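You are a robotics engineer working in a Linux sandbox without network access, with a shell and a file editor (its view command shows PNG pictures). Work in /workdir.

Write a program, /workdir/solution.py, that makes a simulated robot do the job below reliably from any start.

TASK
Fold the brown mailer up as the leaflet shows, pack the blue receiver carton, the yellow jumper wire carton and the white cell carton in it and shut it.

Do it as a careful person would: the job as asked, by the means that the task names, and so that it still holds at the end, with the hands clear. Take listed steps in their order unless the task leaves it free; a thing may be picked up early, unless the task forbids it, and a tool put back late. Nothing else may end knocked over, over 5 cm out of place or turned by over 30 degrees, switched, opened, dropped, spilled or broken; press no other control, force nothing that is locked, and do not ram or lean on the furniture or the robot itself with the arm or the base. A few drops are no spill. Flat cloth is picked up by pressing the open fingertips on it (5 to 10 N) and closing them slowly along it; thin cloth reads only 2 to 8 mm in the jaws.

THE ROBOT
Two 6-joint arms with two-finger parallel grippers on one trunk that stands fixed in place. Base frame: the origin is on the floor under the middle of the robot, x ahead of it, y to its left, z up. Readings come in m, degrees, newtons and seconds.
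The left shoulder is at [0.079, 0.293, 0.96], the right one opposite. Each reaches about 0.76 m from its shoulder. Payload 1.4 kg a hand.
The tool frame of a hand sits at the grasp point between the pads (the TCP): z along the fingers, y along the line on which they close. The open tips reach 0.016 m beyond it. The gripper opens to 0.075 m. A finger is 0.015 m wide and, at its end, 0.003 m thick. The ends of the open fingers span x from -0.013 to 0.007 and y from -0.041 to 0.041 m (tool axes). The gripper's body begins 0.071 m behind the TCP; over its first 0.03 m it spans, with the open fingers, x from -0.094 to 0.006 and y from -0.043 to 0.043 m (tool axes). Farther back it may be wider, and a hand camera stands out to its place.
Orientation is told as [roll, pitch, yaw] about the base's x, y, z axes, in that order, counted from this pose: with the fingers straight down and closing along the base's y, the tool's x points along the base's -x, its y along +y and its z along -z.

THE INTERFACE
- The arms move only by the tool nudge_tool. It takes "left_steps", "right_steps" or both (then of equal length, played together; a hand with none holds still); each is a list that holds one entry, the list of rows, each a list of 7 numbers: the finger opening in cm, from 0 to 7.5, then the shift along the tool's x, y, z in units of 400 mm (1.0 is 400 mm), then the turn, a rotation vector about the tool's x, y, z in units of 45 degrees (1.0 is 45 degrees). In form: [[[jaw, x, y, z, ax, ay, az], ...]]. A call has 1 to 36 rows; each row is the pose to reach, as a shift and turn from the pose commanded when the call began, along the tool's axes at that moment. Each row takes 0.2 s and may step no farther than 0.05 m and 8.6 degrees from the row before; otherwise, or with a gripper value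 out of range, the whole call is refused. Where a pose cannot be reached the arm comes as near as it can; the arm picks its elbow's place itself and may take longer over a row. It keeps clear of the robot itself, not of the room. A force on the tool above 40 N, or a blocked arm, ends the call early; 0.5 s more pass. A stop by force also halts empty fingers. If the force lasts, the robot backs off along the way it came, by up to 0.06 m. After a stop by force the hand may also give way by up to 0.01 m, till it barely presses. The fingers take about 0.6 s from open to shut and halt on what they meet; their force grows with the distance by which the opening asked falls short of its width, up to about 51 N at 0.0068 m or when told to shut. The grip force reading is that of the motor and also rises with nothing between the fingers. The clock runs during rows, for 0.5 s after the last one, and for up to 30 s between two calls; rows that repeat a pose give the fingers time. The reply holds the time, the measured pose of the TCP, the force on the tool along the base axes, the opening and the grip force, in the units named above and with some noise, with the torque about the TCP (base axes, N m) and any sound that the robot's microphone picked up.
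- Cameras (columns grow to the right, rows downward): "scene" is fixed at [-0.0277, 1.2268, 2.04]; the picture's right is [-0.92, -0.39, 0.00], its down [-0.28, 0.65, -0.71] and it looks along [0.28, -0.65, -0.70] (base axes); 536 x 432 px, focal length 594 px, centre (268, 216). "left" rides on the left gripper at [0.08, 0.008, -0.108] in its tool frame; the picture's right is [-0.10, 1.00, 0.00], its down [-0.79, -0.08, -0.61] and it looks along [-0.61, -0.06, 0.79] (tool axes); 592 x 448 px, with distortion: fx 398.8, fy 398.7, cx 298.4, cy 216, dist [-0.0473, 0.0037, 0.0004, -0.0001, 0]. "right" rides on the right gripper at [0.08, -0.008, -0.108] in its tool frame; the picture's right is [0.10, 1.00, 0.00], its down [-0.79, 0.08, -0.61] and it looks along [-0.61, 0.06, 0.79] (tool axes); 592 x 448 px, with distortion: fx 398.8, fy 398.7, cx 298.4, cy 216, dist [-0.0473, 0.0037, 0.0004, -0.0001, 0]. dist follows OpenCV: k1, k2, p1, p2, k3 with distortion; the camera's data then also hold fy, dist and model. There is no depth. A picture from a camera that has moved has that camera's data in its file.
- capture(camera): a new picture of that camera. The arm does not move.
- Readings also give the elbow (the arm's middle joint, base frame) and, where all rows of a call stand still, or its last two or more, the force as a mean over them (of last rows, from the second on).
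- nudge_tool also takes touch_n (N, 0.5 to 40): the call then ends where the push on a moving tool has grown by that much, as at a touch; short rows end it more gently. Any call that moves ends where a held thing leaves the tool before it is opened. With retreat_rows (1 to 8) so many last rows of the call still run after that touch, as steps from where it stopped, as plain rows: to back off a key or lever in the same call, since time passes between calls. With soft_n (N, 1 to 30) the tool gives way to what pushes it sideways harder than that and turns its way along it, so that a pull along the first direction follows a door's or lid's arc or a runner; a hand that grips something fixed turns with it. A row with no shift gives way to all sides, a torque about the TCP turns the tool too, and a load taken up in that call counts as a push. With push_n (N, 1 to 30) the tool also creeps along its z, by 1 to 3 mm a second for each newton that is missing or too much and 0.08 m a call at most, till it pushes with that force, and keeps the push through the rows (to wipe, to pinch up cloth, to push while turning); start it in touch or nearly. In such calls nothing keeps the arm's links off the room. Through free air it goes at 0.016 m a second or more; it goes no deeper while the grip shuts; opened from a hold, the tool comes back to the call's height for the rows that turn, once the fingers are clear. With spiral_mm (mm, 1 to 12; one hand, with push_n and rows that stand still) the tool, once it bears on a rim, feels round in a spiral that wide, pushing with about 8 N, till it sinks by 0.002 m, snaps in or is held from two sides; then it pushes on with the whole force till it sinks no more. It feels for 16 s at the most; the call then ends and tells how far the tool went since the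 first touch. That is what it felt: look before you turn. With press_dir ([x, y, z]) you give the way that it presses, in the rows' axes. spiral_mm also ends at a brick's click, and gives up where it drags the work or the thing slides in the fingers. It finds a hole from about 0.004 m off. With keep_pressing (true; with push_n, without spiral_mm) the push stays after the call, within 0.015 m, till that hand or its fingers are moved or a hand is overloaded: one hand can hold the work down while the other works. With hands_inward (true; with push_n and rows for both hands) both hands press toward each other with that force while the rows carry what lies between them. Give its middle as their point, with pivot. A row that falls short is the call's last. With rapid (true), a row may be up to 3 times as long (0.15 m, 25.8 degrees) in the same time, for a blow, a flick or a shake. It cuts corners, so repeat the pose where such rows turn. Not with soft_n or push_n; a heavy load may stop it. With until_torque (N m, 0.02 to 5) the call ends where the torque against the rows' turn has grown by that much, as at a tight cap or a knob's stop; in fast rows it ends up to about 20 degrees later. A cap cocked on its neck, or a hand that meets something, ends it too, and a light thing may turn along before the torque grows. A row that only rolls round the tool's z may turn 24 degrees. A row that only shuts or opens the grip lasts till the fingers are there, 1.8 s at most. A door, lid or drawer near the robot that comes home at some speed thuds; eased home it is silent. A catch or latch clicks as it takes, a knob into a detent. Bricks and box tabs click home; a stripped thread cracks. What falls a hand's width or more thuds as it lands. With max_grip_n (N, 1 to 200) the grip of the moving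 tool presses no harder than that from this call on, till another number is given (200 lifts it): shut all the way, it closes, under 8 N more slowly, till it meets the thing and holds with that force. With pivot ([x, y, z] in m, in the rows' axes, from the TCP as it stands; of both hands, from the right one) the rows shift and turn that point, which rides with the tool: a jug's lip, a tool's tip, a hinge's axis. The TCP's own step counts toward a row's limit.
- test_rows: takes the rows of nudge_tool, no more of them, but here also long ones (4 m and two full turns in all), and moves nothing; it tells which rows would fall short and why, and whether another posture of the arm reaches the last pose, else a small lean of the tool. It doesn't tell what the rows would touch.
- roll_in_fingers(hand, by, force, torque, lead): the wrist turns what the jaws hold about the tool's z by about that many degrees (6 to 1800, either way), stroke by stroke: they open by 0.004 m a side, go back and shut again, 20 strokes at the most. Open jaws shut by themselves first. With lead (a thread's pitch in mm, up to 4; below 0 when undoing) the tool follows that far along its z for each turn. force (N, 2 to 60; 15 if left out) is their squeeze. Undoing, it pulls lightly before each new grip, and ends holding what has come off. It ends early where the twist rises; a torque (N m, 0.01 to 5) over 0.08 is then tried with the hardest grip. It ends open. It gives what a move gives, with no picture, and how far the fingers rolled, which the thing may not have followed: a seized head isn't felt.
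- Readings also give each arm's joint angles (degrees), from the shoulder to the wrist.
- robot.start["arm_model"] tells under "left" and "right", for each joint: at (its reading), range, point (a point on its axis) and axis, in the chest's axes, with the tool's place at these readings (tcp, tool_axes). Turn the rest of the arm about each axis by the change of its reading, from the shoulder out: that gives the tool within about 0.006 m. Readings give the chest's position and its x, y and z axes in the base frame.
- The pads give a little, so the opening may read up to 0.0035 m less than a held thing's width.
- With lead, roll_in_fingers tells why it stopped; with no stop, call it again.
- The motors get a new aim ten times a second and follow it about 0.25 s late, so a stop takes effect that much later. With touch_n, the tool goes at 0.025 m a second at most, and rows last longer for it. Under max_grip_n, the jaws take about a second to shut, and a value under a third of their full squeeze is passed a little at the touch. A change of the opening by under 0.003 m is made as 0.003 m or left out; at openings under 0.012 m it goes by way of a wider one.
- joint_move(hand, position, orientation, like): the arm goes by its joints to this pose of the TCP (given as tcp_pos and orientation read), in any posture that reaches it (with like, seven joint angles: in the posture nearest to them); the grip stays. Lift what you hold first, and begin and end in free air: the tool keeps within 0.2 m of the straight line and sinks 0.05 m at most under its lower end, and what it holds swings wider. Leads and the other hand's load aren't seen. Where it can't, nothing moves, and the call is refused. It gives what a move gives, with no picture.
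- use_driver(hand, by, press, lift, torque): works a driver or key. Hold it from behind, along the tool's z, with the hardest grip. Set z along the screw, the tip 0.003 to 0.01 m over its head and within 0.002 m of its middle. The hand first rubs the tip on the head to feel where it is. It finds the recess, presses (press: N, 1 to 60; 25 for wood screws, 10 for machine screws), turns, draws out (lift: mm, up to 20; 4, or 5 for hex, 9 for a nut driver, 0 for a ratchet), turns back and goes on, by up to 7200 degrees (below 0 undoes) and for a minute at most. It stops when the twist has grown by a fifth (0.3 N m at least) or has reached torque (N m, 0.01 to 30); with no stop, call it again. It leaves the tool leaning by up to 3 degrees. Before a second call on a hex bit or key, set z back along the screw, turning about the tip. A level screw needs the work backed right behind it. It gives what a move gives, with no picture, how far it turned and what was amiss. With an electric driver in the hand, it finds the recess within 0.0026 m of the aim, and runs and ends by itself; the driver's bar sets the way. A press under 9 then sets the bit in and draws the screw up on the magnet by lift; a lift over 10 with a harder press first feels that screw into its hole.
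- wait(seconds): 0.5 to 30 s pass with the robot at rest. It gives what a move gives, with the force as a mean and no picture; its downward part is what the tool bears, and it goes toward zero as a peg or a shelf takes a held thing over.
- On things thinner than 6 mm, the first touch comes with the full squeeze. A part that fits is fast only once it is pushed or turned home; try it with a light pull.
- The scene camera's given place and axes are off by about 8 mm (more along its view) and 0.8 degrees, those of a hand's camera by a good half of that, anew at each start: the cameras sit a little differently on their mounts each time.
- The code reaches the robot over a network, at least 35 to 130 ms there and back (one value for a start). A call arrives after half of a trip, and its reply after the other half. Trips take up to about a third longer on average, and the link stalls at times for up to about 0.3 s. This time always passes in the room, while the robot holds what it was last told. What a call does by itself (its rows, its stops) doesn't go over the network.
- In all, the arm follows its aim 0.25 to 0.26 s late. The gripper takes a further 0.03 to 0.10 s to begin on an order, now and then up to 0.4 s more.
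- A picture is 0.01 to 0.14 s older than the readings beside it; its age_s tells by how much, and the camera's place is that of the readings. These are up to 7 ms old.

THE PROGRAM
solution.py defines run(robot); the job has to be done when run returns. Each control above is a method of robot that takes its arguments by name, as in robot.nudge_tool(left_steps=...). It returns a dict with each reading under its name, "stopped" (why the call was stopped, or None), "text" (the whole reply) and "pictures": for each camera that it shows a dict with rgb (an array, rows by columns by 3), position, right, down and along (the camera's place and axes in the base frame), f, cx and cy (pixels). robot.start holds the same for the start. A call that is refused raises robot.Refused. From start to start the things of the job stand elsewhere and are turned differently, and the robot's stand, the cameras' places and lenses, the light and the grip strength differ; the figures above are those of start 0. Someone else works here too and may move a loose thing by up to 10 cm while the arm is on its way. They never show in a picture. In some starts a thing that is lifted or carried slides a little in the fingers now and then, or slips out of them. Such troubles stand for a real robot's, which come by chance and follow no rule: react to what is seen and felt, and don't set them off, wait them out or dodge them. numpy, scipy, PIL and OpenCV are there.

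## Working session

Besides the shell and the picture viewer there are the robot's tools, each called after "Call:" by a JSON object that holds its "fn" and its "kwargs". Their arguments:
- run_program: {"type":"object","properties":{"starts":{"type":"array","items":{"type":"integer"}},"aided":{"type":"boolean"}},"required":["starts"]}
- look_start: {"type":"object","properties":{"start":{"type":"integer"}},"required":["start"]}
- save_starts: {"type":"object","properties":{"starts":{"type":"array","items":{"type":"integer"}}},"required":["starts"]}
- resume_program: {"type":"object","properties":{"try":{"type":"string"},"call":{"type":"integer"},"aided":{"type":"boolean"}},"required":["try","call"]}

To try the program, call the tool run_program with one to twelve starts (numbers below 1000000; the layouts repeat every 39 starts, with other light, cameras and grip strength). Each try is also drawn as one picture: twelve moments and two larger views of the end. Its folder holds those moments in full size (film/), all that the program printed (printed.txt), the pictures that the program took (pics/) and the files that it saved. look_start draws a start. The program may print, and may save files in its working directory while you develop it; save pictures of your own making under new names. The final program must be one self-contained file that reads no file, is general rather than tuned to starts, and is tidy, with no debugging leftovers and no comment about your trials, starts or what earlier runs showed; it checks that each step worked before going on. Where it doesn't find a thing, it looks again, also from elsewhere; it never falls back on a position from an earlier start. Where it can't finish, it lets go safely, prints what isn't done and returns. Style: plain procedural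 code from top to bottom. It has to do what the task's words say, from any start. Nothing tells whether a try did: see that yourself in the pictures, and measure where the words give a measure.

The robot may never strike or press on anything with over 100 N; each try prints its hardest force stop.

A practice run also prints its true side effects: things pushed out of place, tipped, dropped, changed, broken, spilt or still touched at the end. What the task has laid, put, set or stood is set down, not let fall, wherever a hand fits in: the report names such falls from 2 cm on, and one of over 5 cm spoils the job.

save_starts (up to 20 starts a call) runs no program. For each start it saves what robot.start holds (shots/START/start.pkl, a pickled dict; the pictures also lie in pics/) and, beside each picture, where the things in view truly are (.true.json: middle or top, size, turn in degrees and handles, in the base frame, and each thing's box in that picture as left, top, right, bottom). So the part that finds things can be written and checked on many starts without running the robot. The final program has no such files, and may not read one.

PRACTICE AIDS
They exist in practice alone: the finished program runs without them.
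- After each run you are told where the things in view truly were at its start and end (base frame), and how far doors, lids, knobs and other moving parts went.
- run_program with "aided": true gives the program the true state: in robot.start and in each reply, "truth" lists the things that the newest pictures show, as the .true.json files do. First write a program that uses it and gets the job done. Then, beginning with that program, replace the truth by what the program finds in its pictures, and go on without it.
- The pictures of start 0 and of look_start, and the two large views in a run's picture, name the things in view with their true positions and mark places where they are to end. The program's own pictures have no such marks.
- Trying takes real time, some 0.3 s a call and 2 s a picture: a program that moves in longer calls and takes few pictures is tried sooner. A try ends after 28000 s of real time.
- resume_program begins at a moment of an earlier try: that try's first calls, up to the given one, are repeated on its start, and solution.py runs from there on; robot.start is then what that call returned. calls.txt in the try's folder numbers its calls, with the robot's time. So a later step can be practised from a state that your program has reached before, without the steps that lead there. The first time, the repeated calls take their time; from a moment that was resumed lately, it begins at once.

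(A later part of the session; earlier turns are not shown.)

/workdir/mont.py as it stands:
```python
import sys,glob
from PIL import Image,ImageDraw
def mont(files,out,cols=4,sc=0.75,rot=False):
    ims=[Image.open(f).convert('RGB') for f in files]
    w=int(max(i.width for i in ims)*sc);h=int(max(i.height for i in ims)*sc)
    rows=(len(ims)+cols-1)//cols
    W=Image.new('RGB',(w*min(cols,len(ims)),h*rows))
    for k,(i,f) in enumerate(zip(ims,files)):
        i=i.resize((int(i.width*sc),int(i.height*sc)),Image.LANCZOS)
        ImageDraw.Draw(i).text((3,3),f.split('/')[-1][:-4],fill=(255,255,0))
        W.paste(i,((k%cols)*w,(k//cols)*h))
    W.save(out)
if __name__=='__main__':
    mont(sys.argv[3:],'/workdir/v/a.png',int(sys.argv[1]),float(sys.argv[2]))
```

```bash
cd /workdir && sed -n 1,200p src/d_fold.py; grep -n "hold_side\|leave(" src/*.py; cat src/b_0model.py | head -70
```

```text
# ----------------------------------------------------------------- folding
# A bench frame stands on the table under the mailer with x ahead. Points on it are told as
# (ahead, outward, up), outward being the side of the hand concerned.

OTHER = {"left": "right", "right": "left"}
SIGN = {"left": "-", "right": "+"}


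def bench_of():
    box = world["box"]
    quarters = np.round(heading(box) / (np.pi / 2))
    return box @ frame(turn(-Z * quarters * np.pi / 2))


def mirror(hand):
    return np.diag([1.0, -SIDE[hand], 1.0])


def hand_at(hand, bench, point, lean=0.0, pitch=0.0, yaw=0.0, touch=(0, 0, 0)):
    """The pose that puts a point of the hand at a point of the bench, the wrist leaning outward."""
    axes = spin(X, -lean) @ spin(Z, yaw) @ spin(Y, pitch) @ DOWN
    flip = mirror(hand)
    return bench @ frame(flip @ axes @ flip, flip @ (np.asarray(point, float) - axes @ touch))


def push(hand, bench, inward=0.0, down=0.0):
    return bench[:3, :3] @ mirror(hand) @ (0, -inward, -down)


def backed_off(pose, distance):
    return pose @ frame(origin=(0, 0, -distance))


def room_for(pose, jaw):
    """How far the hand's hull in this pose stays from the mailer."""
    corners = hand_corners(jaw)
    points = place(pose, (corners[:, None] * 2 + corners).reshape(-1, 3) / 3)
    poses, rooms = panel_poses(world["box"], world["angles"]), []
    for name, (_, _, _, outline) in PANELS.items():
        local = place(np.linalg.inv(poses[name]), points)
        rooms.append(np.linalg.norm(local - np.clip(local, (*outline.min(0), 0), (*outline.max(0), BOARD)), axis=1).min())
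    return min(rooms)


def travel_round(hand, pose, jaw=None, rest=0):
    """Takes a hand to a pose, by a detour where the mailer stands in its way."""
    @lru_cache(None)
    def leg(first, last):
        q = arms[hand]["q"] if first is None else solve(hand, stops[first], 0.5)
        path = joint_path(hand, q, pose if last is None else stops[last])
        return min(room_for(step, opening) for step in path), path

    begin, opening = arms[hand]["goal"], arms[hand]["jaw"] if jaw is None else jaw
    x, y = world["box"][:2, 3]
    side = np.clip(y - SIDE[hand] * 0.23, -0.2, 0.4)
    stops = [tool((x + ahead, side, TABLE + 0.13), 10 * SIDE[hand], pitch) for ahead, pitch in ((-0.07, -15), (0.13, -30))]
    stops += [frame(end[:3, :3], (end[0, 3] - back, across, max(end[2, 3], TABLE + height))) for end in (begin, pose)
              for back, across, height in ((0.035, side, 0.11), (0.035, end[1, 3], 0.11), (0, end[1, 3], 0.27))]
    stops = [stop for stop in stops if fits(hand, stop, 1)]
    enough, ways = min(0.025, room_for(pose, 0.075) - 0.004, room_for(begin, opening) - 0.004), []
    for order in (order for count in range(3) for order in permutations(range(len(stops)), count)):
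        rooms, paths = zip(*map(leg, (None, *order), (*order, None)))
        ways.append((min(rooms), sum(paths, [])))
        if min(rooms) > enough:
            break
    log("TIGHT way", hand, len(ways), round(max(way[0] for way in ways), 3)) if max(way[0] for way in ways) < 0.012 else 0
    follow(hand, max(ways, key=lambda way: way[0])[1], 0.22, jaw, rest)


def stand_by(*hands):
    """Takes hands to their sides of the mailer, from where their cameras see it."""
    for hand in hands:
        pose = hand_at(hand, flat_frame(*world["place"], 0), (-0.08, 0.2, 0.19), 12, -17, -45)
        if gap(arms[hand]["goal"], pose)[0] > 1e-4:
            travel_round(hand, pose, None if hand == "right" and world["carrying"] else 0.075, rest=2)


def withdraw():
    """Takes both hands off the work, the way their fingers point."""
    for hand in HANDS:
        synchronise(hand)
        pose, width = arms[hand]["goal"], world["reply"][hand + "_grip_width"]
        if pose[2, 3] < TABLE + 0.17 or room_for(pose, width) < 0.03:
            with suppress(Hindered):
                if not (hand == "right" and world["carrying"]):
                    go(hand, pose, jaw=min(0.075, width + 0.025 * (width > 0.001)), rest=2)
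                go(hand, backed_off(shifted(pose, 0.01 * Z), 0.07), speed=0.08)
    world["holder"] = None


def recover():
    """Takes both hands off the work and back to their sides."""
    for _ in range(3):
        with suppress(Hindered):
            withdraw()
            return stand_by(*HANDS)
    raise Unfinished("the hands can't get clear of the work")


def look(hand, *panels):
    """Finds the mailer anew, and the angles of these panels; where a hand doesn't see it, the other one looks."""
    if locate(hand, panels):
        return
    free_front()
    for looker in (OTHER[hand], hand):
        travel_round(OTHER[looker], park_pose(OTHER[looker]))
        stand_by(looker)
        if locate(looker, panels):
            return stand_by(*HANDS)
    raise Unfinished("the mailer is lost from sight")


def angle_of(panel):
    return world["angles"].get(panel, 0.0)


def work(hand, step, panels, least=0, done=None):
    """Does a step and looks at the panels that it moves, until the first of them is folded far enough."""
    if (hand, step.__name__) in world["done"]:
        return
    for _ in range(4):
        try:
            step(hand)
            stand_by(hand)
        except Hindered:
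            log("HINDERED", step.__name__, sys.exc_info()[1])
            recover()
        look(hand, *panels)
        if done() if done else angle_of(panels[0]) >= least:
            world["done"].append((hand, step.__name__))
            return
        log("AGAIN", step.__name__)
    raise Unfinished(f"the mailer's panel '{panels[0]}' doesn't stay folded")


def on_arc(hinge, radius, angle, ahead=0.0, proud=0.004):
    """A point just outside a panel that turns up about a crease which runs ahead."""
    cos, sin = np.cos(np.radians(angle)), np.sin(np.radians(angle))
    return ahead, hinge + radius * cos + proud * sin, BOARD / 2 + radius * sin - proud * cos


def hold_down(hand, bench, point, lean, pitch):
    """Presses the shut fingers on the card and leaves them there."""
    def at(height):
        return hand_at(hand, bench, (*point, height), lean, pitch)

    travel(hand, at(0.08), 0.0, rest=2)
    go(hand, at(0.015), rest=1)
    go(hand, at(0.005), (at(0.004), -16 * Z), speed=0.04, rest=2)


def let_go(hand, high=0.08):
    pose = arms[hand]["goal"]
    go(hand, pose, shifted(pose, 0.02 * Z), speed=0.05)
    go(hand, shifted(pose, high * Z))


def get_under_tuck(hand, bench):
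    """Lifts the tuck's cut edge by friction, then tips the outer finger under it."""
    def at(out, up, lean=4.6, pitch=0.0, yaw=-8.0):
        return hand_at(hand, bench, (0, 0.2815 + out, up), lean, pitch, yaw, (-0.005, 0.0375, 0))

    travel(hand, at(0.010, 0.06), 0.075, rest=2)
    go(hand, at(0.010, 0.01), rest=2)
    settle(hand)
    go(hand, at(0.008, 0.001), (at(0.006, 0), push(hand, bench, 0, 4)), speed=0.03, rest=1)
    force = push(hand, bench, 5.5, 0)
    go(hand, (at(0, 0), push(hand, bench, 4, 4)), (at(0, 0), push(hand, bench, 7, 4)), (at(0, 0), force), speed=0.03, rest=1)
    go(hand, (at(-0.001, 0.018), force), speed=0.03, rest=1)
    go(hand, (at(-0.001, 0.018, pitch=-30), force), (at(-0.001, 0.018, 20, -30, 0), force),
       (at(-0.001, 0.018, 40, -30, 0), 0.7 * force), at(-0.014, 0.016, 50, -15, 0), speed=0.03, rest=1)


def swing_way(hand, bench, angle):
    """The way in which a panel with a crease that runs ahead is pushed at this angle."""
    return push(hand, bench, np.sin(np.radians(angle)), -np.cos(np.radians(angle)))


def swing(hand, stages, force, limit=9.0, within=0.007):
    """Follows a panel through stages (pose, way to push, opening), with as much force as it takes to keep up."""
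    for pose, along, jaw in stages:
        for _ in range(4):
            go(hand, (pose, force * along), speed=0.06, jaw=jaw, rest=1)
            lag = (pose - true_pose(hand))[:3, 3] @ along
            trace(hand, force, lag)
            levers = jacobian_at(hand, arms[hand]["q"])[:3].T @ along
            before, force = force, np.clip(force + 0.7 * lag / np.sum(levers ** 2 / STIFFNESS), 0, limit)
            if lag < within or before == limit:
                break
    return force


# ----------------------------------------------------- front and back walls
# The blank is first turned until its lid points to the left.

PRESS_SPOTS = np.array([(x * side, y, 0) for side in (1, -1)
                        for x, y in ((0.04, -0.083), (0.11, -0.083), (0.125, 0), (0.11, 0.083), (0.105, 0.175), (0.19, 0))])
BLANK_MIDDLE = np.array([0.0, 0.05, 0.0])


src/g_lid.py:13:def hold_side(hand):
src/g_lid.py:26:def leave(hand):
src/g_lid.py:44:    hold_side("left")
src/g_lid.py:61:    leave("left")
src/g_lid.py:130:    hold_side("right")
src/g_lid.py:147:    leave("right")
# -------------------------------------------------------------- the mailer
# Its frame: the middle of the base's underside, x to the right wall, y to the lid. Each panel is told as it
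# lies in the flat blank: the panel it hangs on, the way that leads away from that, the crease's distance
# from the middle, and its corners in mm. Panels that come in pairs end in "+" and "-".

def both_halves(half):
    return half + [(-x, y) for x, y in half[::-1]]


def make_panels():
    middle = {
        "base": (None, Y, 0, both_halves([(90.9, -54), (90.9, 54)])),
        "front": ("base", -Y, 54, both_halves([(0, -106.6), (7, -109.6), (10, -116.6), (87.3, -116.6), (87.3, -54)])),
        "back": ("base", Y, 54, both_halves([(87.3, 54), (87.3, 117.2)])),
        "lid": ("back", Y, 117.2, both_halves([(79.3, 117.2), (79.3, 222)])),
        "tuck": ("lid", Y, 222, both_halves([(76, 222), (76, 265), (71, 277), (60, 281.5)]))}
    paired = {
        "front ear": ("front", 87.3, [(87.3, -114.8), (111, -113.5), (135.6, -100), (135.6, -61), (132, -58), (87.3, -58)]),
        "back ear": ("back", 87.3, [(87.3, 58), (132, 58), (135.6, 61), (135.6, 100), (111, 113.5), (87.3, 114.8)]),
        "wing": ("lid", 79.3, [(79.3, 118), (90, 120), (101, 125.5), (111, 133), (122, 146), (133, 164), (133, 196),
                               (79.3, 216)]),
        "outer": ("base", 90.9, [(90.9, -55.5), (153.9, -55.5), (153.9, 55.5), (90.9, 55.5)]),
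        "top": ("outer", 153.9, [(153.9, -52.3), (160.6, -52.3), (160.6, 52.3), (153.9, 52.3)]),
        "inner": ("top", 160.6, [(160.6, -52), (220.3, -48.3), (220.3, 48.3), (160.6, 52)])}
    panels = {name: (parent, way, crease / 1000, np.array(corners) / 1000)
              for name, (parent, way, crease, corners) in middle.items()}
    for sign, side in (("+", 1), ("-", -1)):
        for name, (parent, crease, corners) in paired.items():
            panels[name + sign] = (parent + sign if parent in paired else parent, side * X, crease / 1000,
                                   np.array(corners[::side]) * (side, 1) / 1000)
    return panels


PANELS = make_panels()


def panel_poses(box, angles):
    """For each panel, the pose that takes it from the flat blank to where it is at these crease angles."""
    poses = {None: box}
    for name, (parent, way, crease, _) in PANELS.items():
        axes, pivot = spin(np.cross(way, Z), angles.get(name, 0.0)), way * crease + Z * BOARD / 2
        poses[name] = poses[parent] @ frame(axes, pivot - axes @ pivot)
    return poses
```

```bash
cd /workdir && ls -dt src_bak* final_v*; for d in src_bak*; do echo == $d; grep -A11 "^def hold_side" $d/g_lid.py | grep -v '"""' | grep "hand_at\|go("; done; ls -d runs/13[0-9]_* | sed 's/_start.*//' | uniq -c
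```

```text
final_v3.py
src_bak_0915
final_v2.py
src_bak_0750
src_bak_0600
final_v1.py
src_bak_0335
src_bak_0200
src_bak_2350
src_bak_2300
src_bak_2200
src_bak_2030
== src_bak_0200
        return hand_at(hand, bench, (-0.035, 0.0885, up), 28, -15)
    go(hand, at(0.076), rest=1)
    go(hand, at(0.067), (at(0.066), -16 * Z), speed=0.03, rest=2)
== src_bak_0335
        return hand_at(hand, bench, (-0.035, 0.0885, up), 28, -15)
    go(hand, at(0.076), rest=1)
    go(hand, at(0.067), (at(0.066), -16 * Z), speed=0.03, rest=2)
== src_bak_0600
        return hand_at(hand, bench, (-0.035, 0.0885, up), 28, -15)
    go(hand, at(0.076), rest=1)
    go(hand, at(0.067), (at(0.066), -16 * Z), speed=0.03, rest=2)
== src_bak_0750
        return hand_at(hand, bench, (-0.035, 0.093, up), 28, -15)
    go(hand, at(0.076), rest=1)
    go(hand, at(0.067), (at(0.066), -16 * Z), speed=0.03, rest=2)
== src_bak_0915
        return hand_at(hand, bench, (-0.035, 0.093, up), 28, -15)
    go(hand, at(0.076), rest=1)
    go(hand, at(0.067), (at(0.066), -16 * Z), speed=0.03, rest=2)
== src_bak_2030
        return hand_at(hand, bench, (-0.035, 0.0885, up), 30, -25)
    go(hand, at(0.076), rest=1)
    go(hand, at(0.067), (at(0.066), -18 * Z), speed=0.03, rest=2)
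== src_bak_2200
        return hand_at(hand, bench, (-0.035, 0.0885, up), 30, -25)
    go(hand, at(0.076), rest=1)
    go(hand, at(0.067), (at(0.066), -(18 if hand == "left" else 13) * Z), speed=0.03, rest=2)
== src_bak_2300
        return hand_at(hand, bench, (-0.035, 0.0885, up), 30, -25)
    go(hand, at(0.076), rest=1)
    go(hand, at(0.067), (at(0.066), -(18 if hand == "left" else 13) * Z), speed=0.03, rest=2)
== src_bak_2350
        return hand_at(hand, bench, (-0.035, 0.0885, up), 30, -25)
    go(hand, at(0.076), rest=1)
    go(hand, at(0.067), (at(0.066), -(18 if hand == "left" else 13) * Z), speed=0.03, rest=2)
      3 runs/130
      1 runs/131
      1 runs/132
      1 runs/133
      1 runs/134
      1 runs/135
      1 runs/136
     12 runs/137
      1 runs/138
     12 runs/139
```

```bash
cd /workdir && for r in runs/12[5-9]_* runs/13[0-8]_*; do [ -f $r/log.txt ] || continue; grep -q '^hold' $r/log.txt || continue; echo -n "$(basename $r) "; grep -E '^hold|^look . +(lid|tuck)' $r/log.txt | sed -E 's/ dq.*//; s/^look (.) +([a-z]+=[-0-9]+\/[-0-9]+).*moved/ \2 mv/' | tr '\n' ' ' | tr -s ' ' | cut -c1-260; echo; done | grep -v '^$'
```

```text
135_start404 hold r at [-39.4 -94.3 63.8] goal [-35. -93. 66.] lid=96/91 mv [ 1. -1.] 
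```

```bash
cd /workdir && ls -d runs/* | sed 's/_start.*//' | uniq -c | tail -32 | tr '\n' ' '; echo; for r in runs/1[1-3][0-9]_*; do [ -f $r/log.txt ] || continue; grep -q '^l63' $r/log.txt || continue; echo -n "$(basename $r) "; grep -E '^l63|^look . +(lid|tuck)' $r/log.txt | sed -E 's/ dq.*//; s/^look (.) +([a-z]+=[-0-9]+\/[-0-9]+).*moved/ \2 mv/; s/^l63.* (ld=[-0-9]+).* (tf=[0-9]+).*/l63 \1 \2/' | tr '\n' ' ' | tr -s ' ' | cut -c1-200; echo; done | grep -v '^$' | tail -70
```

```text
      1 runs/110       1 runs/111       1 runs/112       8 runs/113       1 runs/114       1 runs/115       1 runs/116      12 runs/117       3 runs/118       1 runs/119      12 runs/120       1 runs/121       1 runs/122       1 runs/123       1 runs/124       1 runs/125       1 runs/126       1 runs/127       1 runs/128      12 runs/129       3 runs/130       1 runs/131       1 runs/132       1 runs/133       1 runs/134       1 runs/135       1 runs/136      12 runs/137       1 runs/138      12 runs/139      12 runs/140      12 runs/141 
110_start0  tuck=48/47 mv [0. 3.] l63 ld=55 tf=128 lid=96/91 mv [-4. -0.] 
113_start210  tuck=48/47 mv [1. 2.] l63 ld=58 tf=124 lid=96/91 mv [ 0. -0.] 
113_start211  tuck=48/47 mv [2. 3.] l63 ld=68 tf=114 lid=96/91 mv [ 0. -0.] 
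113_start212  tuck=48/47 mv [ 1. -1.] l63 ld=60 tf=125 lid=95/91 mv [ 0. -2.] 
113_start219  tuck=46/46 mv [0. 2.] l63 ld=58 tf=125 lid=95/91 mv [ 1. -0.] 
113_start221  tuck=47/47 mv [-0. 4.] l63 ld=63 tf=119 lid=96/91 mv [ 1. -3.] 
117_start216  tuck=52/48 mv [0. 1.] l63 ld=65 tf=116 lid=95/91 mv [ 1. -1.] 
117_start217  tuck=48/47 mv [0. 1.] l63 ld=62 tf=121 lid=95/91 mv [ 0. -0.] 
117_start218  tuck=47/47 mv [1. 4.] l63 ld=56 tf=127 lid=95/91 mv [-3. 1.] 
117_start222  tuck=47/46 mv [0. 1.] l63 ld=58 tf=123 lid=96/91 mv [2. 0.] 
117_start223  tuck=48/48 mv [-0. 1.] l63 ld=59 tf=124 lid=96/91 mv [2. 0.] 
117_start225  tuck=48/48 mv [-0. 1.] l63 ld=65 tf=119 lid=95/91 mv [-0. -0.] 
117_start228  tuck=48/47 mv [1. 2.] l63 ld=66 tf=119 lid=96/91 mv [-0. -0.] 
117_start231  tuck=46/46 mv [-0. 4.] l63 ld=66 tf=114 lid=95/92 mv [ 0. -0.] 
117_start233  tuck=48/47 mv [0. 0.] l63 ld=60 tf=120 lid=96/91 mv [0. 0.] 
118_start227  tuck=48/48 mv [1. 2.] l63 ld=70 tf=104 lid=96/92 mv [ 1. -1.] 
118_start229  tuck=47/46 mv [1. 1.] l63 ld=65 tf=118 lid=95/91 mv [1. 1.] 
118_start230  tuck=49/48 mv [-0. 3.] l63 ld=53 tf=129 lid=96/91 mv [-3. 0.] 
120_start391 look r tuck=48/nan lid=2/nan moved [1. 1.] l63 look l lid=95/nan tuck=94/nan moved [-1. 0.] 
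120_start392 look r tuck=47/nan lid=3/nan moved [1. 1.] l63 look l lid=95/nan tuck=83/nan moved [ 0. -1.] 
120_start393 look r tuck=48/nan lid=2/nan moved [0. 0.] l63 look l lid=96/nan tuck=107/nan moved [-4. 1.] 
120_start394 look r tuck=49/nan lid=1/nan moved [-3. 1.] l63 look l lid=96/nan tuck=82/nan moved [-0. -1.] 
120_start395 look r tuck=47/nan lid=2/nan moved [3. 1.] l63 look l lid=96/nan tuck=83/nan moved [-2. -0.] 
120_start397 look r tuck=47/nan lid=3/nan moved [1. 1.] l63 look l lid=95/nan tuck=110/nan moved [-0. -1.] 
120_start398 look r tuck=48/nan lid=2/nan moved [0. 1.] l63 look l lid=95/nan tuck=93/nan moved [ 3. -0.] 
120_start399 look r tuck=47/nan lid=3/nan moved [2. 2.] l63 look l lid=95/nan tuck=83/nan moved [-2. 1.] 
120_start400 look r tuck=47/nan lid=2/nan moved [0. 1.] l63 look l lid=95/nan tuck=97/nan moved [ 1. -1.] 
120_start401 look r tuck=47/nan lid=3/nan moved [2. 1.] l63 look l lid=95/nan tuck=83/nan moved [-1. 1.] 
120_start402 look r tuck=47/nan lid=2/nan moved [1. 1.] l63 look l lid=95/nan tuck=83/nan moved [0. 0.] 
126_start230  tuck=49/48 mv [-0. 2.] l63 ld=54 tf=126 lid=35/30 mv [-3. -2.] l63 ld=53 tf=129 lid=85/83 mv [-1. -2.] lid=84/83 mv [0. 1.] lid=85/83 mv [0. 0.] 
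128_start230  tuck=48/47 mv [-0. 2.] l63 ld=58 tf=124 lid=95/91 mv [-0. -0.] 
130_start404  tuck=49/48 mv [1. 2.] l63 ld=56 tf=124 lid=78/76 mv [-10. -6.] lid=96/91 mv [-0. -0.] 
130_start406  tuck=48/47 mv [1. 1.] l63 ld=66 tf=117 lid=96/92 mv [-0. -0.] 
131_start404 l63 ld=57 tf=123 lid=79/76 mv [-10. -3.] lid=96/91 mv [-0. -0.] 
132_start404 l63 ld=53 tf=125 lid=34/31 mv [-6. -2.] l63 ld=52 tf=128 lid=82/81 mv [-0. -0.] lid=82/79 mv [1. 9.] lid=95/91 mv [1. 1.] 
135_start404 l63 ld=54 tf=124 lid=96/91 mv [ 1. -1.] 
139_start427  tuck=47/46 mv [1. 2.] l63 ld=62 tf=120 lid=96/91 mv [-4. 2.] 
139_start428  tuck=47/46 mv [2. 2.] l63 ld=57 tf=122 lid=96/91 mv [-4. 2.] 
139_start429  tuck=47/47 mv [1. 1.] l63 ld=63 tf=111 lid=96/92 mv [-4. 3.] 
139_start430  tuck=48/47 mv [0. 2.] l63 ld=58 tf=124 lid=96/91 mv [-5. 3.] 
139_start431  tuck=47/47 mv [1. 1.] l63 ld=57 tf=128 lid=96/91 mv [-3. 1.] 
139_start432  tuck=47/47 mv [0. 1.] l63 ld=64 tf=114 lid=96/92 mv [ 1. -1.] 
139_start433  tuck=47/47 mv [1. 1.] l63 ld=59 tf=124 lid=96/91 mv [-4. 3.] 
139_start434  tuck=48/47 mv [1. 2.] l63 ld=57 tf=124 lid=95/91 mv [-1. -0.] 
139_start435  tuck=46/46 mv [2. 2.] l63 ld=61 tf=116 lid=96/92 mv [-4. 2.] 
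139_start436  tuck=47/47 mv [3. 3.] l63 ld=56 tf=125 lid=95/91 mv [-0. -0.] 
139_start458  tuck=47/47 mv [ 0. -0.] l63 ld=59 tf=121 lid=96/92 mv [-5. -0.] 
139_start460  tuck=43/46 mv [-29. 35.] l63 ld=62 tf=123 lid=94/91 mv [1. 1.] 
```

```bash
cd /workdir && for r in runs/131_* runs/132_* runs/133_* runs/134_* runs/135_* runs/136_*; do echo == $r; [ -f $r/log.txt ] && tail -22 $r/log.txt | cut -c1-170; tail -12 $r/solution.py | grep -v '^$' | tail -6| cut -c1-200; done 2>/dev/null | head -150
```

```text
== runs/131_start404
    l at [-20.9  -4.6  98.3] goal [-22.2  -4.6  94.4] dq [ 0.2 -0.2  1.6 -1.   1.9 -0.2] F [3.4, -0.9, 3.5]
l59 bw=91 fw=90 llwg=91 lwt=89 ld=52 rfe=90 riw=90 rlwg=95 row=90 rwt=91 tf=120 | [0.442, 0.146, 0.741] -89.0 t0
   lid 57 tuck 123 fw 90 near [-36.  75.] far [ 2. 99.] lag [ 3. -0.  0.] extra [-0.8 -0.  -1.6]
    l at [-20.   -4.8  88.7] goal [-23.1  -4.6  88.4] dq [-0.1  1.8  1.3  0.4  1.3 -0.1] F [0.1, 0.3, 6.9]
l63 bw=91 fw=90 llwg=91 lwt=89 ld=57 rfe=90 riw=89 rlwg=96 row=90 rwt=92 tf=123 | [0.442, 0.146, 0.741] -89.0 t0
   lid 57 tuck 119 fw 90 near [-39.  72.] far [ 2. 98.] lag [ 5. -0.  2.] extra [-0.3 -0.   0.1]
   lid 57 tuck 117 fw 90 near [-46.  71.] far [ 4. 96.] lag [7. 2. 3.] extra [-0.6 -0.   0.1]
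   lid 62 tuck 106 fw 90 near [-54.  73.] far [ 5. 90.] lag [7. 2. 2.] extra [-0.9 -0.   0.1]
   lid 66 tuck 105 fw 89 near [-54.  78.] far [ 5. 89.] lag [9. 2. 6.] extra [-1.2 -0.  -0.3]
   lid 79 tuck 99 fw 89 near [-60.  74.] far [ 0. 75.] lag [5. 3. 0.] extra [-1.4 -0.  -0.3]
   lid 81 tuck 97 fw 89 near [-59.  72.] far [ 1. 73.] lag [6. 2. 4.] extra [-1.6 -0.  -0.6]
    l at [-37.6  -4.   72.9] goal [-45.   -4.5  68.3] dq [0.5 4.  3.6 1.  1.  0.9] F [0.8, 1.0, 17.1]
pressed bw=91 fw=89 llwg=90 low=90 lwt=89 ld=82 rfe=90 riw=85 row=90 rwt=95 tf=97 | [0.436, 0.148, 0.741] -85.0 t0
  fit 0.99
look l  lid=79/76 tuck=114/101 err [ 2.1 -2.5] 0.1 moved [-10.  -3.]
AGAIN shut_lid
  fit 0.99
look l   err [ 2.7 -2.8] 0.2 moved [ 1. -0.]
    l at [-49.9  -3.   63.2] goal [-45.   -4.5  68.3] dq [-0.   5.7  4.   1.7  4.2 -0. ] F [-3.4, 0.0, 24.8]
pressed bw=91 fw=89 llwg=89 low=90 lwt=89 ld=92 rfe=90 riw=85 row=90 rwt=95 tf=88 | [0.431, 0.145, 0.741] -87.0 t0
  fit 0.96
look l  lid=96/91 tuck=105/88 err [ 1.9 -3.3] 0.1 moved [-0. -0.]
    global ERR
    e,ERR=ERR,(0,0,0)
    _tuck_in(hand,shifted(bench,np.array(e)/1000),*a)
@guarded
def run(robot):
    restore(robot,RUN,'tuck'); stage_shut()
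== runs/132_start404
   lid 79 tuck 99 fw 90 near [-67.  76.] far [-7. 77.] f 5.3 lag 4.3
    l at [-40.9  -2.3  75.7] goal [-45.   -4.5  68.3] dq [-0.   5.8  3.3  0.6  0.7 -0.1] F [-1.3, 1.3, 23.8]
pressed bw=91 fw=90 liw=90 llwg=91 lwt=89 ld=80 riw=85 rlwg=95 row=90 rwt=94 tf=98 | [0.435, 0.146, 0.741] -85.0 t0
  fit 0.99
look l  lid=82/81 tuck=96/97 err [ 2.5 -2.2] 0.2 moved [-0. -0.]
AGAIN shut_lid
  fit 0.99
look l   err [ 3.1 -2.2] -0.0 moved [ 0. -0.]
    l at [-53.1  -1.1  70.8] goal [-45.   -4.5  68.3] dq [-0.   7.   4.4 -0.2  4.1 -0.2] F [-3.6, 0.4, 27.3]
pressed bw=90 fw=90 liw=90 llwg=105 lwt=89 ld=83 riw=85 rlwg=95 row=90 rwt=94 tf=96 | [0.435, 0.146, 0.741] -85.0 t0
  ! 1126 stopped (left hand): the force on the tool passed its limit at 40 N (the readings are from after the stop); the commanded pose is now the measured one stopped (l
ASTRAY left [ -3.4  -1.7  -0.4  -1.5 -10.4  -1.5]
ASTRAY right [ -3.4 -11.5   6.8 -12.5  -8.4   0.7]
  fit 0.94
look l  lid=82/79 tuck=94/99 err [ 1.2 -3.1] -0.3 moved [1. 9.]
AGAIN shut_lid
  fit 0.98
look l   err [ 1.5 -3.2] -0.2 moved [ 0. -0.]
    l at [-50.9  -2.1  62.5] goal [-45.   -4.5  68.3] dq [0.  5.9 3.6 1.7 4.3 0.2] F [-1.0, 0.1, 23.3]
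pressed bw=91 fw=89 liw=90 llwg=91 lwt=89 ld=92 riw=85 rlwg=95 row=90 rwt=94 tf=88 | [0.438, 0.156, 0.741] -86.0 t0
  fit 0.96
look l  lid=95/91 tuck=106/88 err [ 1.6 -3. ] 0.1 moved [1. 1.]
    global ERR
    e,ERR=ERR,(0,0,0)
    _tuck_in(hand,shifted(bench,np.array(e)/1000),*a)
@guarded
def run(robot):
    restore(robot,RUN,'tuck'); stage_shut()
== runs/133_start404
restored 916 0.1
box err [0.7165 0.9042 0.    ]
r at [ -52.2 -118.1  129.1] goal [ -50.5 -115.7  131.2] dq [ 0.6  1.2 -1.5 -1.5 -0.7  1.9] F [-6.7, -5.9, -0.9]
r at [-33.6 -88.7  74.7] goal [-35.  -88.5  76. ] dq [ 0.5  1.1 -1.3 -0.9  0.9  0.7] F [-5.4, -4.8, 1.2]
r at [-33.5 -88.8  76.8] goal [-35.  -88.5  76. ] dq [ 0.5 -1.4 -0.9  1.1 -0.9 -0.6] F [0.4, -0.5, -2.5]
r at [-35.7 -89.4  74.7] goal [-35.  -88.5  76. ] dq [ 0.5 -1.3  0.6  0.8 -0.7  0.7] F [5.6, 3.2, -0.4]
r at [-34.5 -88.8  76.1] goal [-35.  -88.5  76. ] dq [ 0.5 -1.  -1.   0.6 -0.5 -0.7] F [0.6, -2.5, -1.7]
r at [-41.  -88.2  57.3] goal [-35.  -88.5  66. ] dq [ 0.1  6.1  3.5  8.4  5.1 -2.5] F [1.1, 0.3, 15.0]
held bw=90 fw=89 liw=90 lwt=89 ld=1 rbe=90 rfe=90 riw=92 rlwg=95 row=90 rwt=89 tf=48 | [0.441, 0.144, 0.741] -88.0 t0
near bw=90 fw=90 llwg=91 lwt=89 rbe=90 rfe=90 riw=90 rlwg=95 row=90 rwt=90 tf=48 | [0.445, 0.141, 0.743] -91.0 t1
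    def send(aims,**k):
        _s(aims,**k)
        if 'right' in aims: log(where('right',B))
    hold_side('right'); send=_s
    stand_by('left'); snap('held','right','left','scene')
    travel('left',B@tool((-0.05,0.0,0.13),-90,-20),0.075,rest=2); snap('near','left')
== runs/134_start404
look r   err [ 1.6 -0.8] -0.3 moved [-0. -4.]
far 0.98 shift [ 1.   0.7 -2.1] tip in seen box [ -53.8 -117.9  133.5] r at [ -51.7 -117.6  131.3] goal rlwg=95 row=90 rwt=90 tf=48 | [0.441, 0.145, 0.741] -89.0 t0
hover 0.97 shift [ 1.4  0.2 -0.4] tip in seen box [-36.  -92.4  76.5] r at [-34.4 -92.2  76.1] goal [- rlwg=95 row=90 rwt=90 tf=48 | [0.441, 0.145, 0.741] -89.0 t0
4N 0.98 shift [ 0.2 -0.6 -4.3] tip in seen box [-36.2 -91.5  72.1] r at [-35.2 -92.3  67.8] goal [- rlwg=95 row=90 rwt=90 tf=48 | [0.441, 0.145, 0.741] -89.0 t0
10N 0.98 shift [-1.  -0.9 -6.6] tip in seen box [-36.5 -91.1  72.7] r at [-36.5 -92.4  66. ] goal [- rlwg=95 row=90 rwt=90 tf=48 | [0.441, 0.145, 0.741] -89.0 t0
16N 0.94 shift [-4.8 -2.9 -7.3] tip in seen box [-34.6 -90.   71.2] r at [-38.5 -93.1  63.9] goal [- rlwg=95 row=90 rwt=90 tf=48 | [0.441, 0.145, 0.741] -89.0 t0
  fit 0.98
look r   err [ 1.6 -0.4] -0.2 moved [-0.  0.]
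far 0.97 shift [ 1.9 -2.1 -3.3] tip in seen box [ -53.  -101.   140.9] r at [ -50.5 -103.5  137.6] goal rlwg=95 row=90 rwt=90 tf=48 | [0.441, 0.145, 0.741] -89.0 t0
hover 0.96 shift [ 8.   5.6 -1.1] tip in seen box [-47.7 -90.2  79.3] r at [-34.3 -87.4  78.2] goal [- rlwg=95 row=90 rwt=90 tf=48 | [0.447, 0.152, 0.741] -86.0 t0
4N 0.96 shift [ 6.5  5.5 -4.4] tip in seen box [-49.5 -91.8  72.3] r at [-37.4 -89.1  67.9] goal [- rlwg=95 row=90 rwt=90 tf=48 | [0.447, 0.152, 0.741] -86.0 t0
10N 0.98 shift [ 5.6  5.5 -6.4] tip in seen box [-49.6 -91.2  72.6] r at [-38.4 -88.6  66.2] goal [- rlwg=95 row=90 rwt=90 tf=48 | [0.447, 0.152, 0.741] -86.0 t0
16N 0.91 shift [ 3.8  4.3 -6.3] tip in seen box [-48.2 -90.6  71.1] r at [-39.1 -88.9  64.8] goal [- rlwg=95 row=90 rwt=90 tf=48 | [0.447, 0.152, 0.741] -86.0 t0
  fit 0.99
look r   err [2.  0.2] -0.2 moved [6. 8.]
far 0.97 shift [ 3.8 -2.5 -2.5] tip in seen box [ -54.3 -117.3  134.2] r at [ -50.7 -120.1  131.7] goal rlwg=95 row=90 rwt=90 tf=48 | [0.447, 0.153, 0.741] -86.0 t0
hover 0.97 shift [ 1.3 -0.8 -1.9] tip in seen box [-37.  -93.6  77. ] r at [-35.1 -94.7  75.2] goal [- rlwg=95 row=90 rwt=90 tf=48 | [0.447, 0.153, 0.741] -86.0 t0
4N 0.97 shift [ 0.6 -1.4 -4.3] tip in seen box [-35.5 -91.8  72.3] r at [-34.5 -93.4  68. ] goal [- rlwg=95 row=90 rwt=90 tf=48 | [0.447, 0.153, 0.741] -86.0 t0
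10N 0.97 shift [-0.6 -2.1 -6.2] tip in seen box [-35.3 -91.7  72.4] r at [-35.5 -94.   66.2] goal [- rlwg=95 row=90 rwt=90 tf=48 | [0.447, 0.153, 0.741] -86.0 t0
16N 0.92 shift [-4.5 -3.9 -7.3] tip in seen box [-33.7 -90.7  71.1] r at [-37.8 -94.5  63.9] goal [- rlwg=95 row=90 rwt=90 tf=48 | [0.447, 0.153, 0.741] -86.0 t0
  fit 0.99
look r   err [0.6 1. ] 0.1 moved [-1.  1.]
        travel(hand, backed_off(at(0.08), 0.06), 0.0,rest=2); rel('far')
        go(hand, at(0.076), rest=1); settle(hand); rel('hover')
        go(hand, at(0.067), (at(0.066), -4 * Z), speed=0.03, rest=2); rel('4N')
        go(hand, (at(0.066), -10 * Z), speed=0.03, rest=2); rel('10N')
        go(hand, (at(0.066), -16 * Z), speed=0.03, rest=2); rel('16N')
        leave(hand); look(hand); bench=bench_of()
== runs/135_start404
   lid 12 tuck 75 fw 90 near [ -7. 171.] far [ 46. 179.] f 0.4 lag 1.9
   lid 14 tuck 87 fw 90 near [-11. 160.] far [ 38. 168.] f 0.6 lag 5.0
   lid 17 tuck 100 fw 90 near [-12. 148.] far [ 34. 158.] f 0.5 lag 10.9
   lid 24 tuck 108 fw 90 near [-19. 135.] far [ 24. 143.] f 0.5 lag 7.6
   lid 28 tuck 112 fw 90 near [-24. 124.] far [ 18. 134.] f 0.5 lag 6.8
   lid 34 tuck 118 fw 90 near [-28. 112.] far [ 13. 126.] f 0.7 lag 5.3
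   lid 40 tuck 119 fw 90 near [-31. 103.] far [  8. 120.] f 0.9 lag 5.3
   lid 46 tuck 120 fw 90 near [-34.  94.] far [  4. 114.] f 1.1 lag 4.5
   lid 51 tuck 121 fw 90 near [-36.  86.] far [  2. 109.] f 1.4 lag 3.5
   lid 54 tuck 124 fw 90 near [-35.  78.] far [  3. 102.] f 1.6 lag 3.7
    l at [-18.6  -4.4  91.7] goal [-22.1  -4.6  90.4] dq [ 0.2  1.9  1.   0.4  1.7 -0.1] F [0.1, 0.7, 6.3]
l63 bw=91 fw=90 llwg=91 lwt=89 ld=54 rfe=90 riw=98 rlwg=95 row=90 rwt=82 tf=124 | [0.442, 0.147, 0.741] -89.0 t0
   lid 67 tuck 109 fw 90 near [-48.  69.] far [-9. 92.] f 4.5 lag -7.5
   lid 71 tuck 103 fw 90 near [-54.  65.] far [-11.  87.] f 3.9 lag -9.3
   lid 73 tuck 102 fw 90 near [-62.  66.] far [-11.  85.] f 3.2 lag -7.0
   lid 74 tuck 102 fw 90 near [-67.  70.] far [-9. 84.] f 2.5 lag -4.1
   lid 74 tuck 102 fw 90 near [-66.  74.] far [-7. 83.] f 2.0 lag -0.4
   lid 80 tuck 98 fw 90 near [-65.  76.] far [-5. 77.] f 1.9 lag 0.2
    l at [-40.4  -3.3  64.4] goal [-45.   -4.5  68.3] dq [0.5 3.7 3.5 1.3 1.  1.2] F [1.4, 0.4, 17.3]
pressed bw=91 fw=89 liw=90 llwg=89 lwt=89 ld=91 riw=98 rlwg=95 row=90 rwt=82 tf=88 | [0.442, 0.148, 0.741] -89.0 t0
  fit 0.96
look l  lid=96/91 tuck=83/88 err [ 1.3 -2.7] 0.0 moved [ 1. -1.]
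    global ERR
    e,ERR=ERR,(0,0,0)
    _tuck_in(hand,shifted(bench,np.array(e)/1000),*a)
@guarded
def run(robot):
    restore(robot,RUN,'tuck'); stage_shut()
== runs/136_start410
  carton white 0.96
carton white [0.423 0.026 0.743] err [-0.8 -3.4] 0.5
    yellow [-3. 49.] 5 0.751 0 est [-2. 49.] 4 age 0
    white [  3. -41.] 0 0.752 0 est [  4. -44.] 0 age 0
  carton blue 0.85
carton blue [ 0.416 -0.154  0.734] err [-1.7  0.3] -0.5
touch -1.9
picked blue 0.0411
    r at [ 5.2  1.2 13.3] goal [ 5.   0.  11.2] dq [-0.4  1.5  1.1 -1.5  0.9  0.7] F [0.6, 1.2, 2.0]
down bw=90 fw=89 liw=91 low=90 lwt=88 rbe=90 riw=92 row=90 rwt=87 | [0.416, 0.068, 0.741] -91.0 t0
  fit 0.98
look r   err [-1.7 -0.8] 0.1 moved [-0.  0.]
  carton yellow 0.78
carton yellow [0.417 0.12  0.743] err [-0.8 -2. ] -0.5
  carton blue 0.86
carton blue [0.421 0.07  0.743] err [-0.7 -2.5] 0.5
```

```bash
cd /workdir && R=runs/141_start448; ls $R | grep '^s' | tail -42 | tr '\n' ' '; F=$(ls $R/s*.png | tail -36 | head -16); python3 mont.py 4 0.62 $F
```

```text
s063_look_s.png s064_look_l.png s064_look_s.png s065_look_l.png s065_look_s.png s066_flap_s.png s067_look_l.png s067_look_s.png s068_look_l.png s068_look_s.png s069_look_r.png s069_look_s.png s070_tuck_s.png s071_look_r.png s071_look_s.png s072_look_l.png s072_look_s.png s073_l63_s.png s074_pressed_s.png s075_look_l.png s075_look_s.png s076_look_l.png s076_look_s.png s077_l63_s.png s078_look_l.png s078_look_s.png s079_look_l.png s079_look_s.png s080_l63_s.png s081_pressed_s.png s082_look_l.png s082_look_s.png s083_look_l.png s083_look_s.png s084_l63_s.png s085_pressed_s.png s086_look_l.png s086_look_s.png s087_fail_s.png s088_fail_l.png s089_fail_r.png solution.py 
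```

View /workdir/v/a.png

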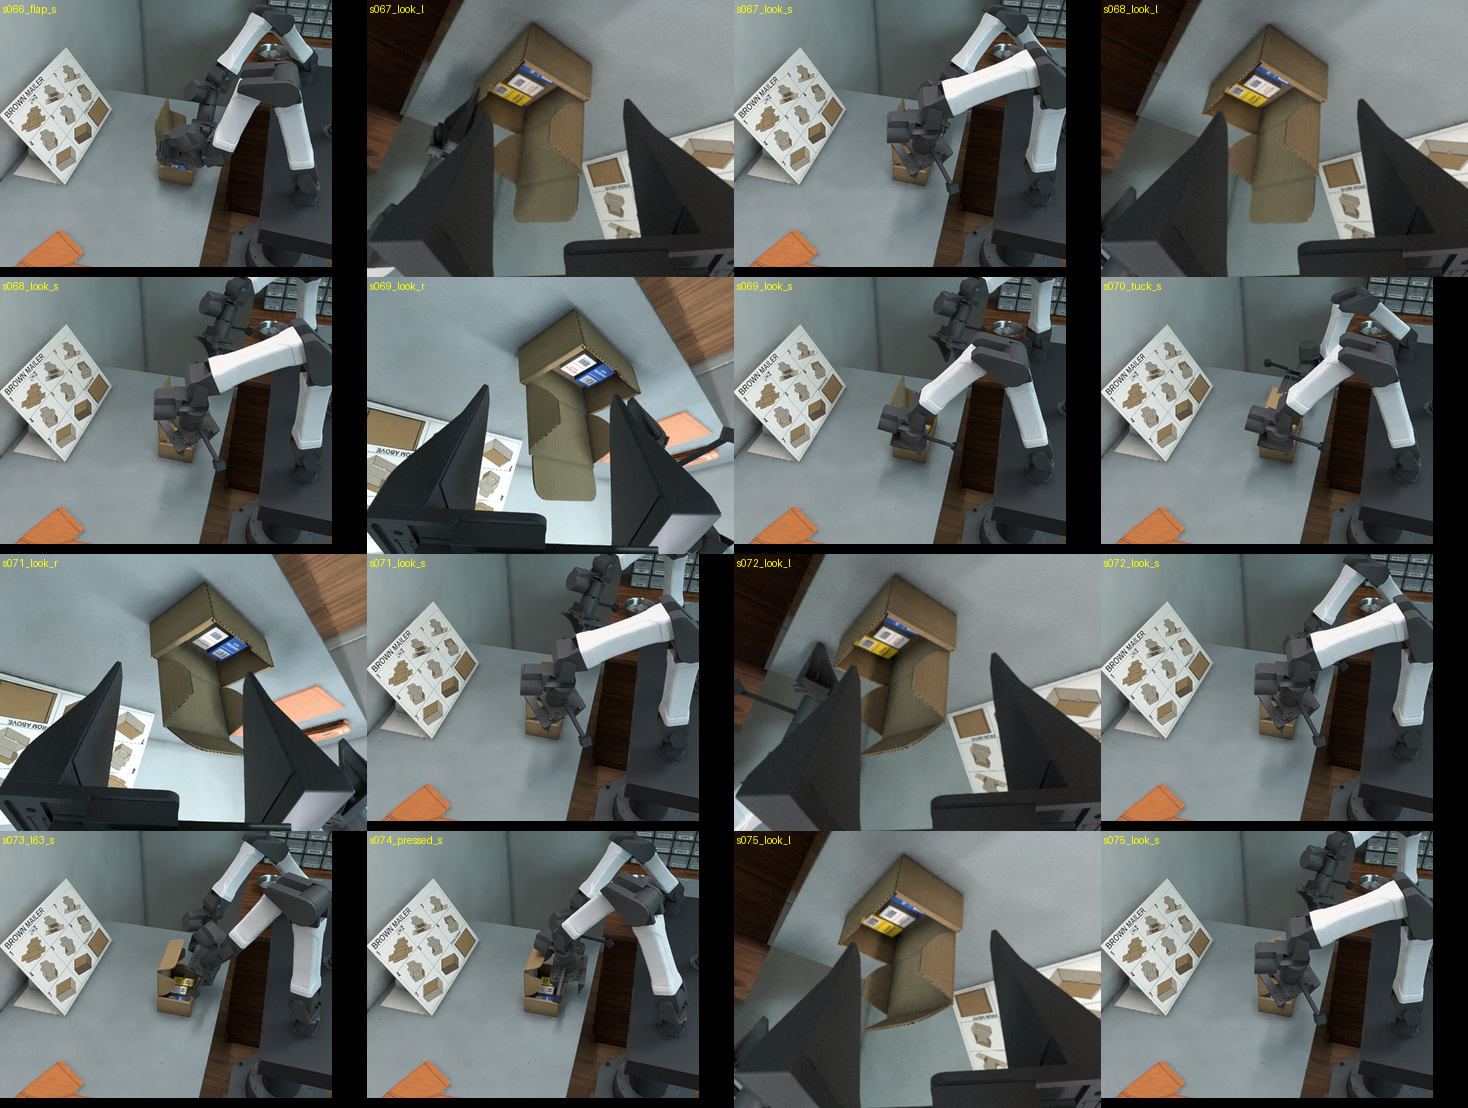

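```bash
cd /workdir && grep -n "RUN *=" runs/135_start404/solution.py; tail -24 runs/135_start404/solution.py; cat ed.py; grep -n "def free_front" -A14 src/*.py; grep -n "def held_for" -A32 src/*.py
```

```text
2556:RUN='130';ERR=(3,0,4)
    _s=send
    def send(aims,**k):
        try: _s(aims,**k)
        finally:
            for h in hands:
                if h in aims: log(world['robot'].n,where(h),np.degrees(read_joints(h)+arms[h]['offset']-arms[h]['q']).round(1),world['reply'][h+'_ft_torque'])

def _bench_of(box):
    return box @ frame(turn(-Z * np.round(heading(box) / (np.pi / 2)) * np.pi / 2))


RUN='130';ERR=(3,0,4)
def trace(hand,force,lag):
        take('scene'); take('left'); A=true_angles(); B=np.linalg.inv(_bench_of(true_box())); p=B@true_pose(hand); j=world['reply']['left_grip_width']
        tips=sorted(place(p,[(0.005,j/2,0),(0.005,-j/2,0)]).tolist())
        log('   lid %.0f tuck %.0f fw %.0f'%(A['lid'],A['tuck'],A['front']),'near',np.round(np.array(tips[0])[[0,2]]*1000),'far',np.round(np.array(tips[1])[[0,2]]*1000),'f %.1f lag %.1f'%(force,lag*1000))
_tuck_in=tuck_in
def tuck_in(hand,bench,*a):
    global ERR
    e,ERR=ERR,(0,0,0)
    _tuck_in(hand,shifted(bench,np.array(e)/1000),*a)
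@guarded
def run(robot):
    restore(robot,RUN,'tuck'); stage_shut()
def edit(p,*pairs):
    s=open(p).read()
    for a,b in pairs:
        if isinstance(a,tuple): a=s[s.index(a[0]):s.index(a[1],s.index(a[0])+1) if a[1] else None]
        assert s.count(a)==1,(p,a,s.count(a)); s=s.replace(a,b)
    open(p,'w').write(s)
src/e_sides.py:255:def free_front():
src/e_sides.py-256-    hand, world["holder"] = world["holder"], None
src/e_sides.py-257-    if hand:
src/e_sides.py-258-        pose = arms[hand]["goal"]
src/e_sides.py-259-        go(hand, pose, rest=1)
src/e_sides.py-260-        go(hand, pose, jaw=0.036, rest=2)
src/e_sides.py-261-        go(hand, backed_off(shifted(pose, 0.03 * Z), 0.07), speed=0.12)
src/e_sides.py-262-        stand_by(hand)
src/e_sides.py-263-
src/e_sides.py-264-
src/e_sides.py-265-def stands_at(x, y, within, degrees):
src/e_sides.py-266-    distance, angle = gap(world["box"], flat_frame(x, y, -np.pi / 2))
src/e_sides.py-267-    return distance < within and angle < degrees
src/e_sides.py-268-
src/e_sides.py-269-
src/e_sides.py:270:def held_for(hand):
src/e_sides.py-271-    """Has the other hand hold the mailer where this hand's work is within reach; gives the bench frame."""
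src/e_sides.py-272-    x, y, out = HOLDS[hand][len(world["rolled"]) == 2]
src/e_sides.py-273-    for _ in range(4):
src/e_sides.py-274-        gripping = world["holder"] == OTHER[hand] and world["reply"][OTHER[hand] + "_grip_width"] > 0.0008
src/e_sides.py-275-        if gripping and stands_at(x, y, 0.02, 7):
src/e_sides.py-276-            return bench_of()
src/e_sides.py-277-        if world["holder"]:
src/e_sides.py-278-            free_front()
src/e_sides.py-279-            look(hand)
src/e_sides.py-280-        if not stands_at(x, y, 0.2, 30) or not reaches_front(OTHER[hand], out, world["box"]):
src/e_sides.py-281-            bring_mailer(x, y, 0.01)
src/e_sides.py-282-        hold_front(OTHER[hand], x, y, out)
src/e_sides.py-283-        stand_by(hand)
src/e_sides.py-284-        look(hand)
src/e_sides.py-285-    raise Hindered("the mailer can't be brought to the work place")
src/e_sides.py-286-
src/e_sides.py-287-
src/e_sides.py-288-def fold_side(hand):
src/e_sides.py-289-    sign = SIGN[hand]
src/e_sides.py-290-    work(hand, fold_back_ear, ("back ear" + sign, "back"), 68)
src/e_sides.py-291-    work(hand, fold_front_ear, ("front ear" + sign, "back ear" + sign, "back"), 68)
src/e_sides.py-292-    checkpoint("ears" + sign)
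src/e_sides.py-293-    if not world["rolled"]:
src/e_sides.py-294-        work(hand, right_back_wall, ("back",), 81)
src/e_sides.py-295-    work(hand, lift_side, ("outer" + sign,), 35)
src/e_sides.py-296-    checkpoint("lifted" + sign)
src/e_sides.py-297-    work(hand, latch, ("inner" + sign, "top" + sign, "outer" + sign), done=lambda: hand in world["rolled"])
```

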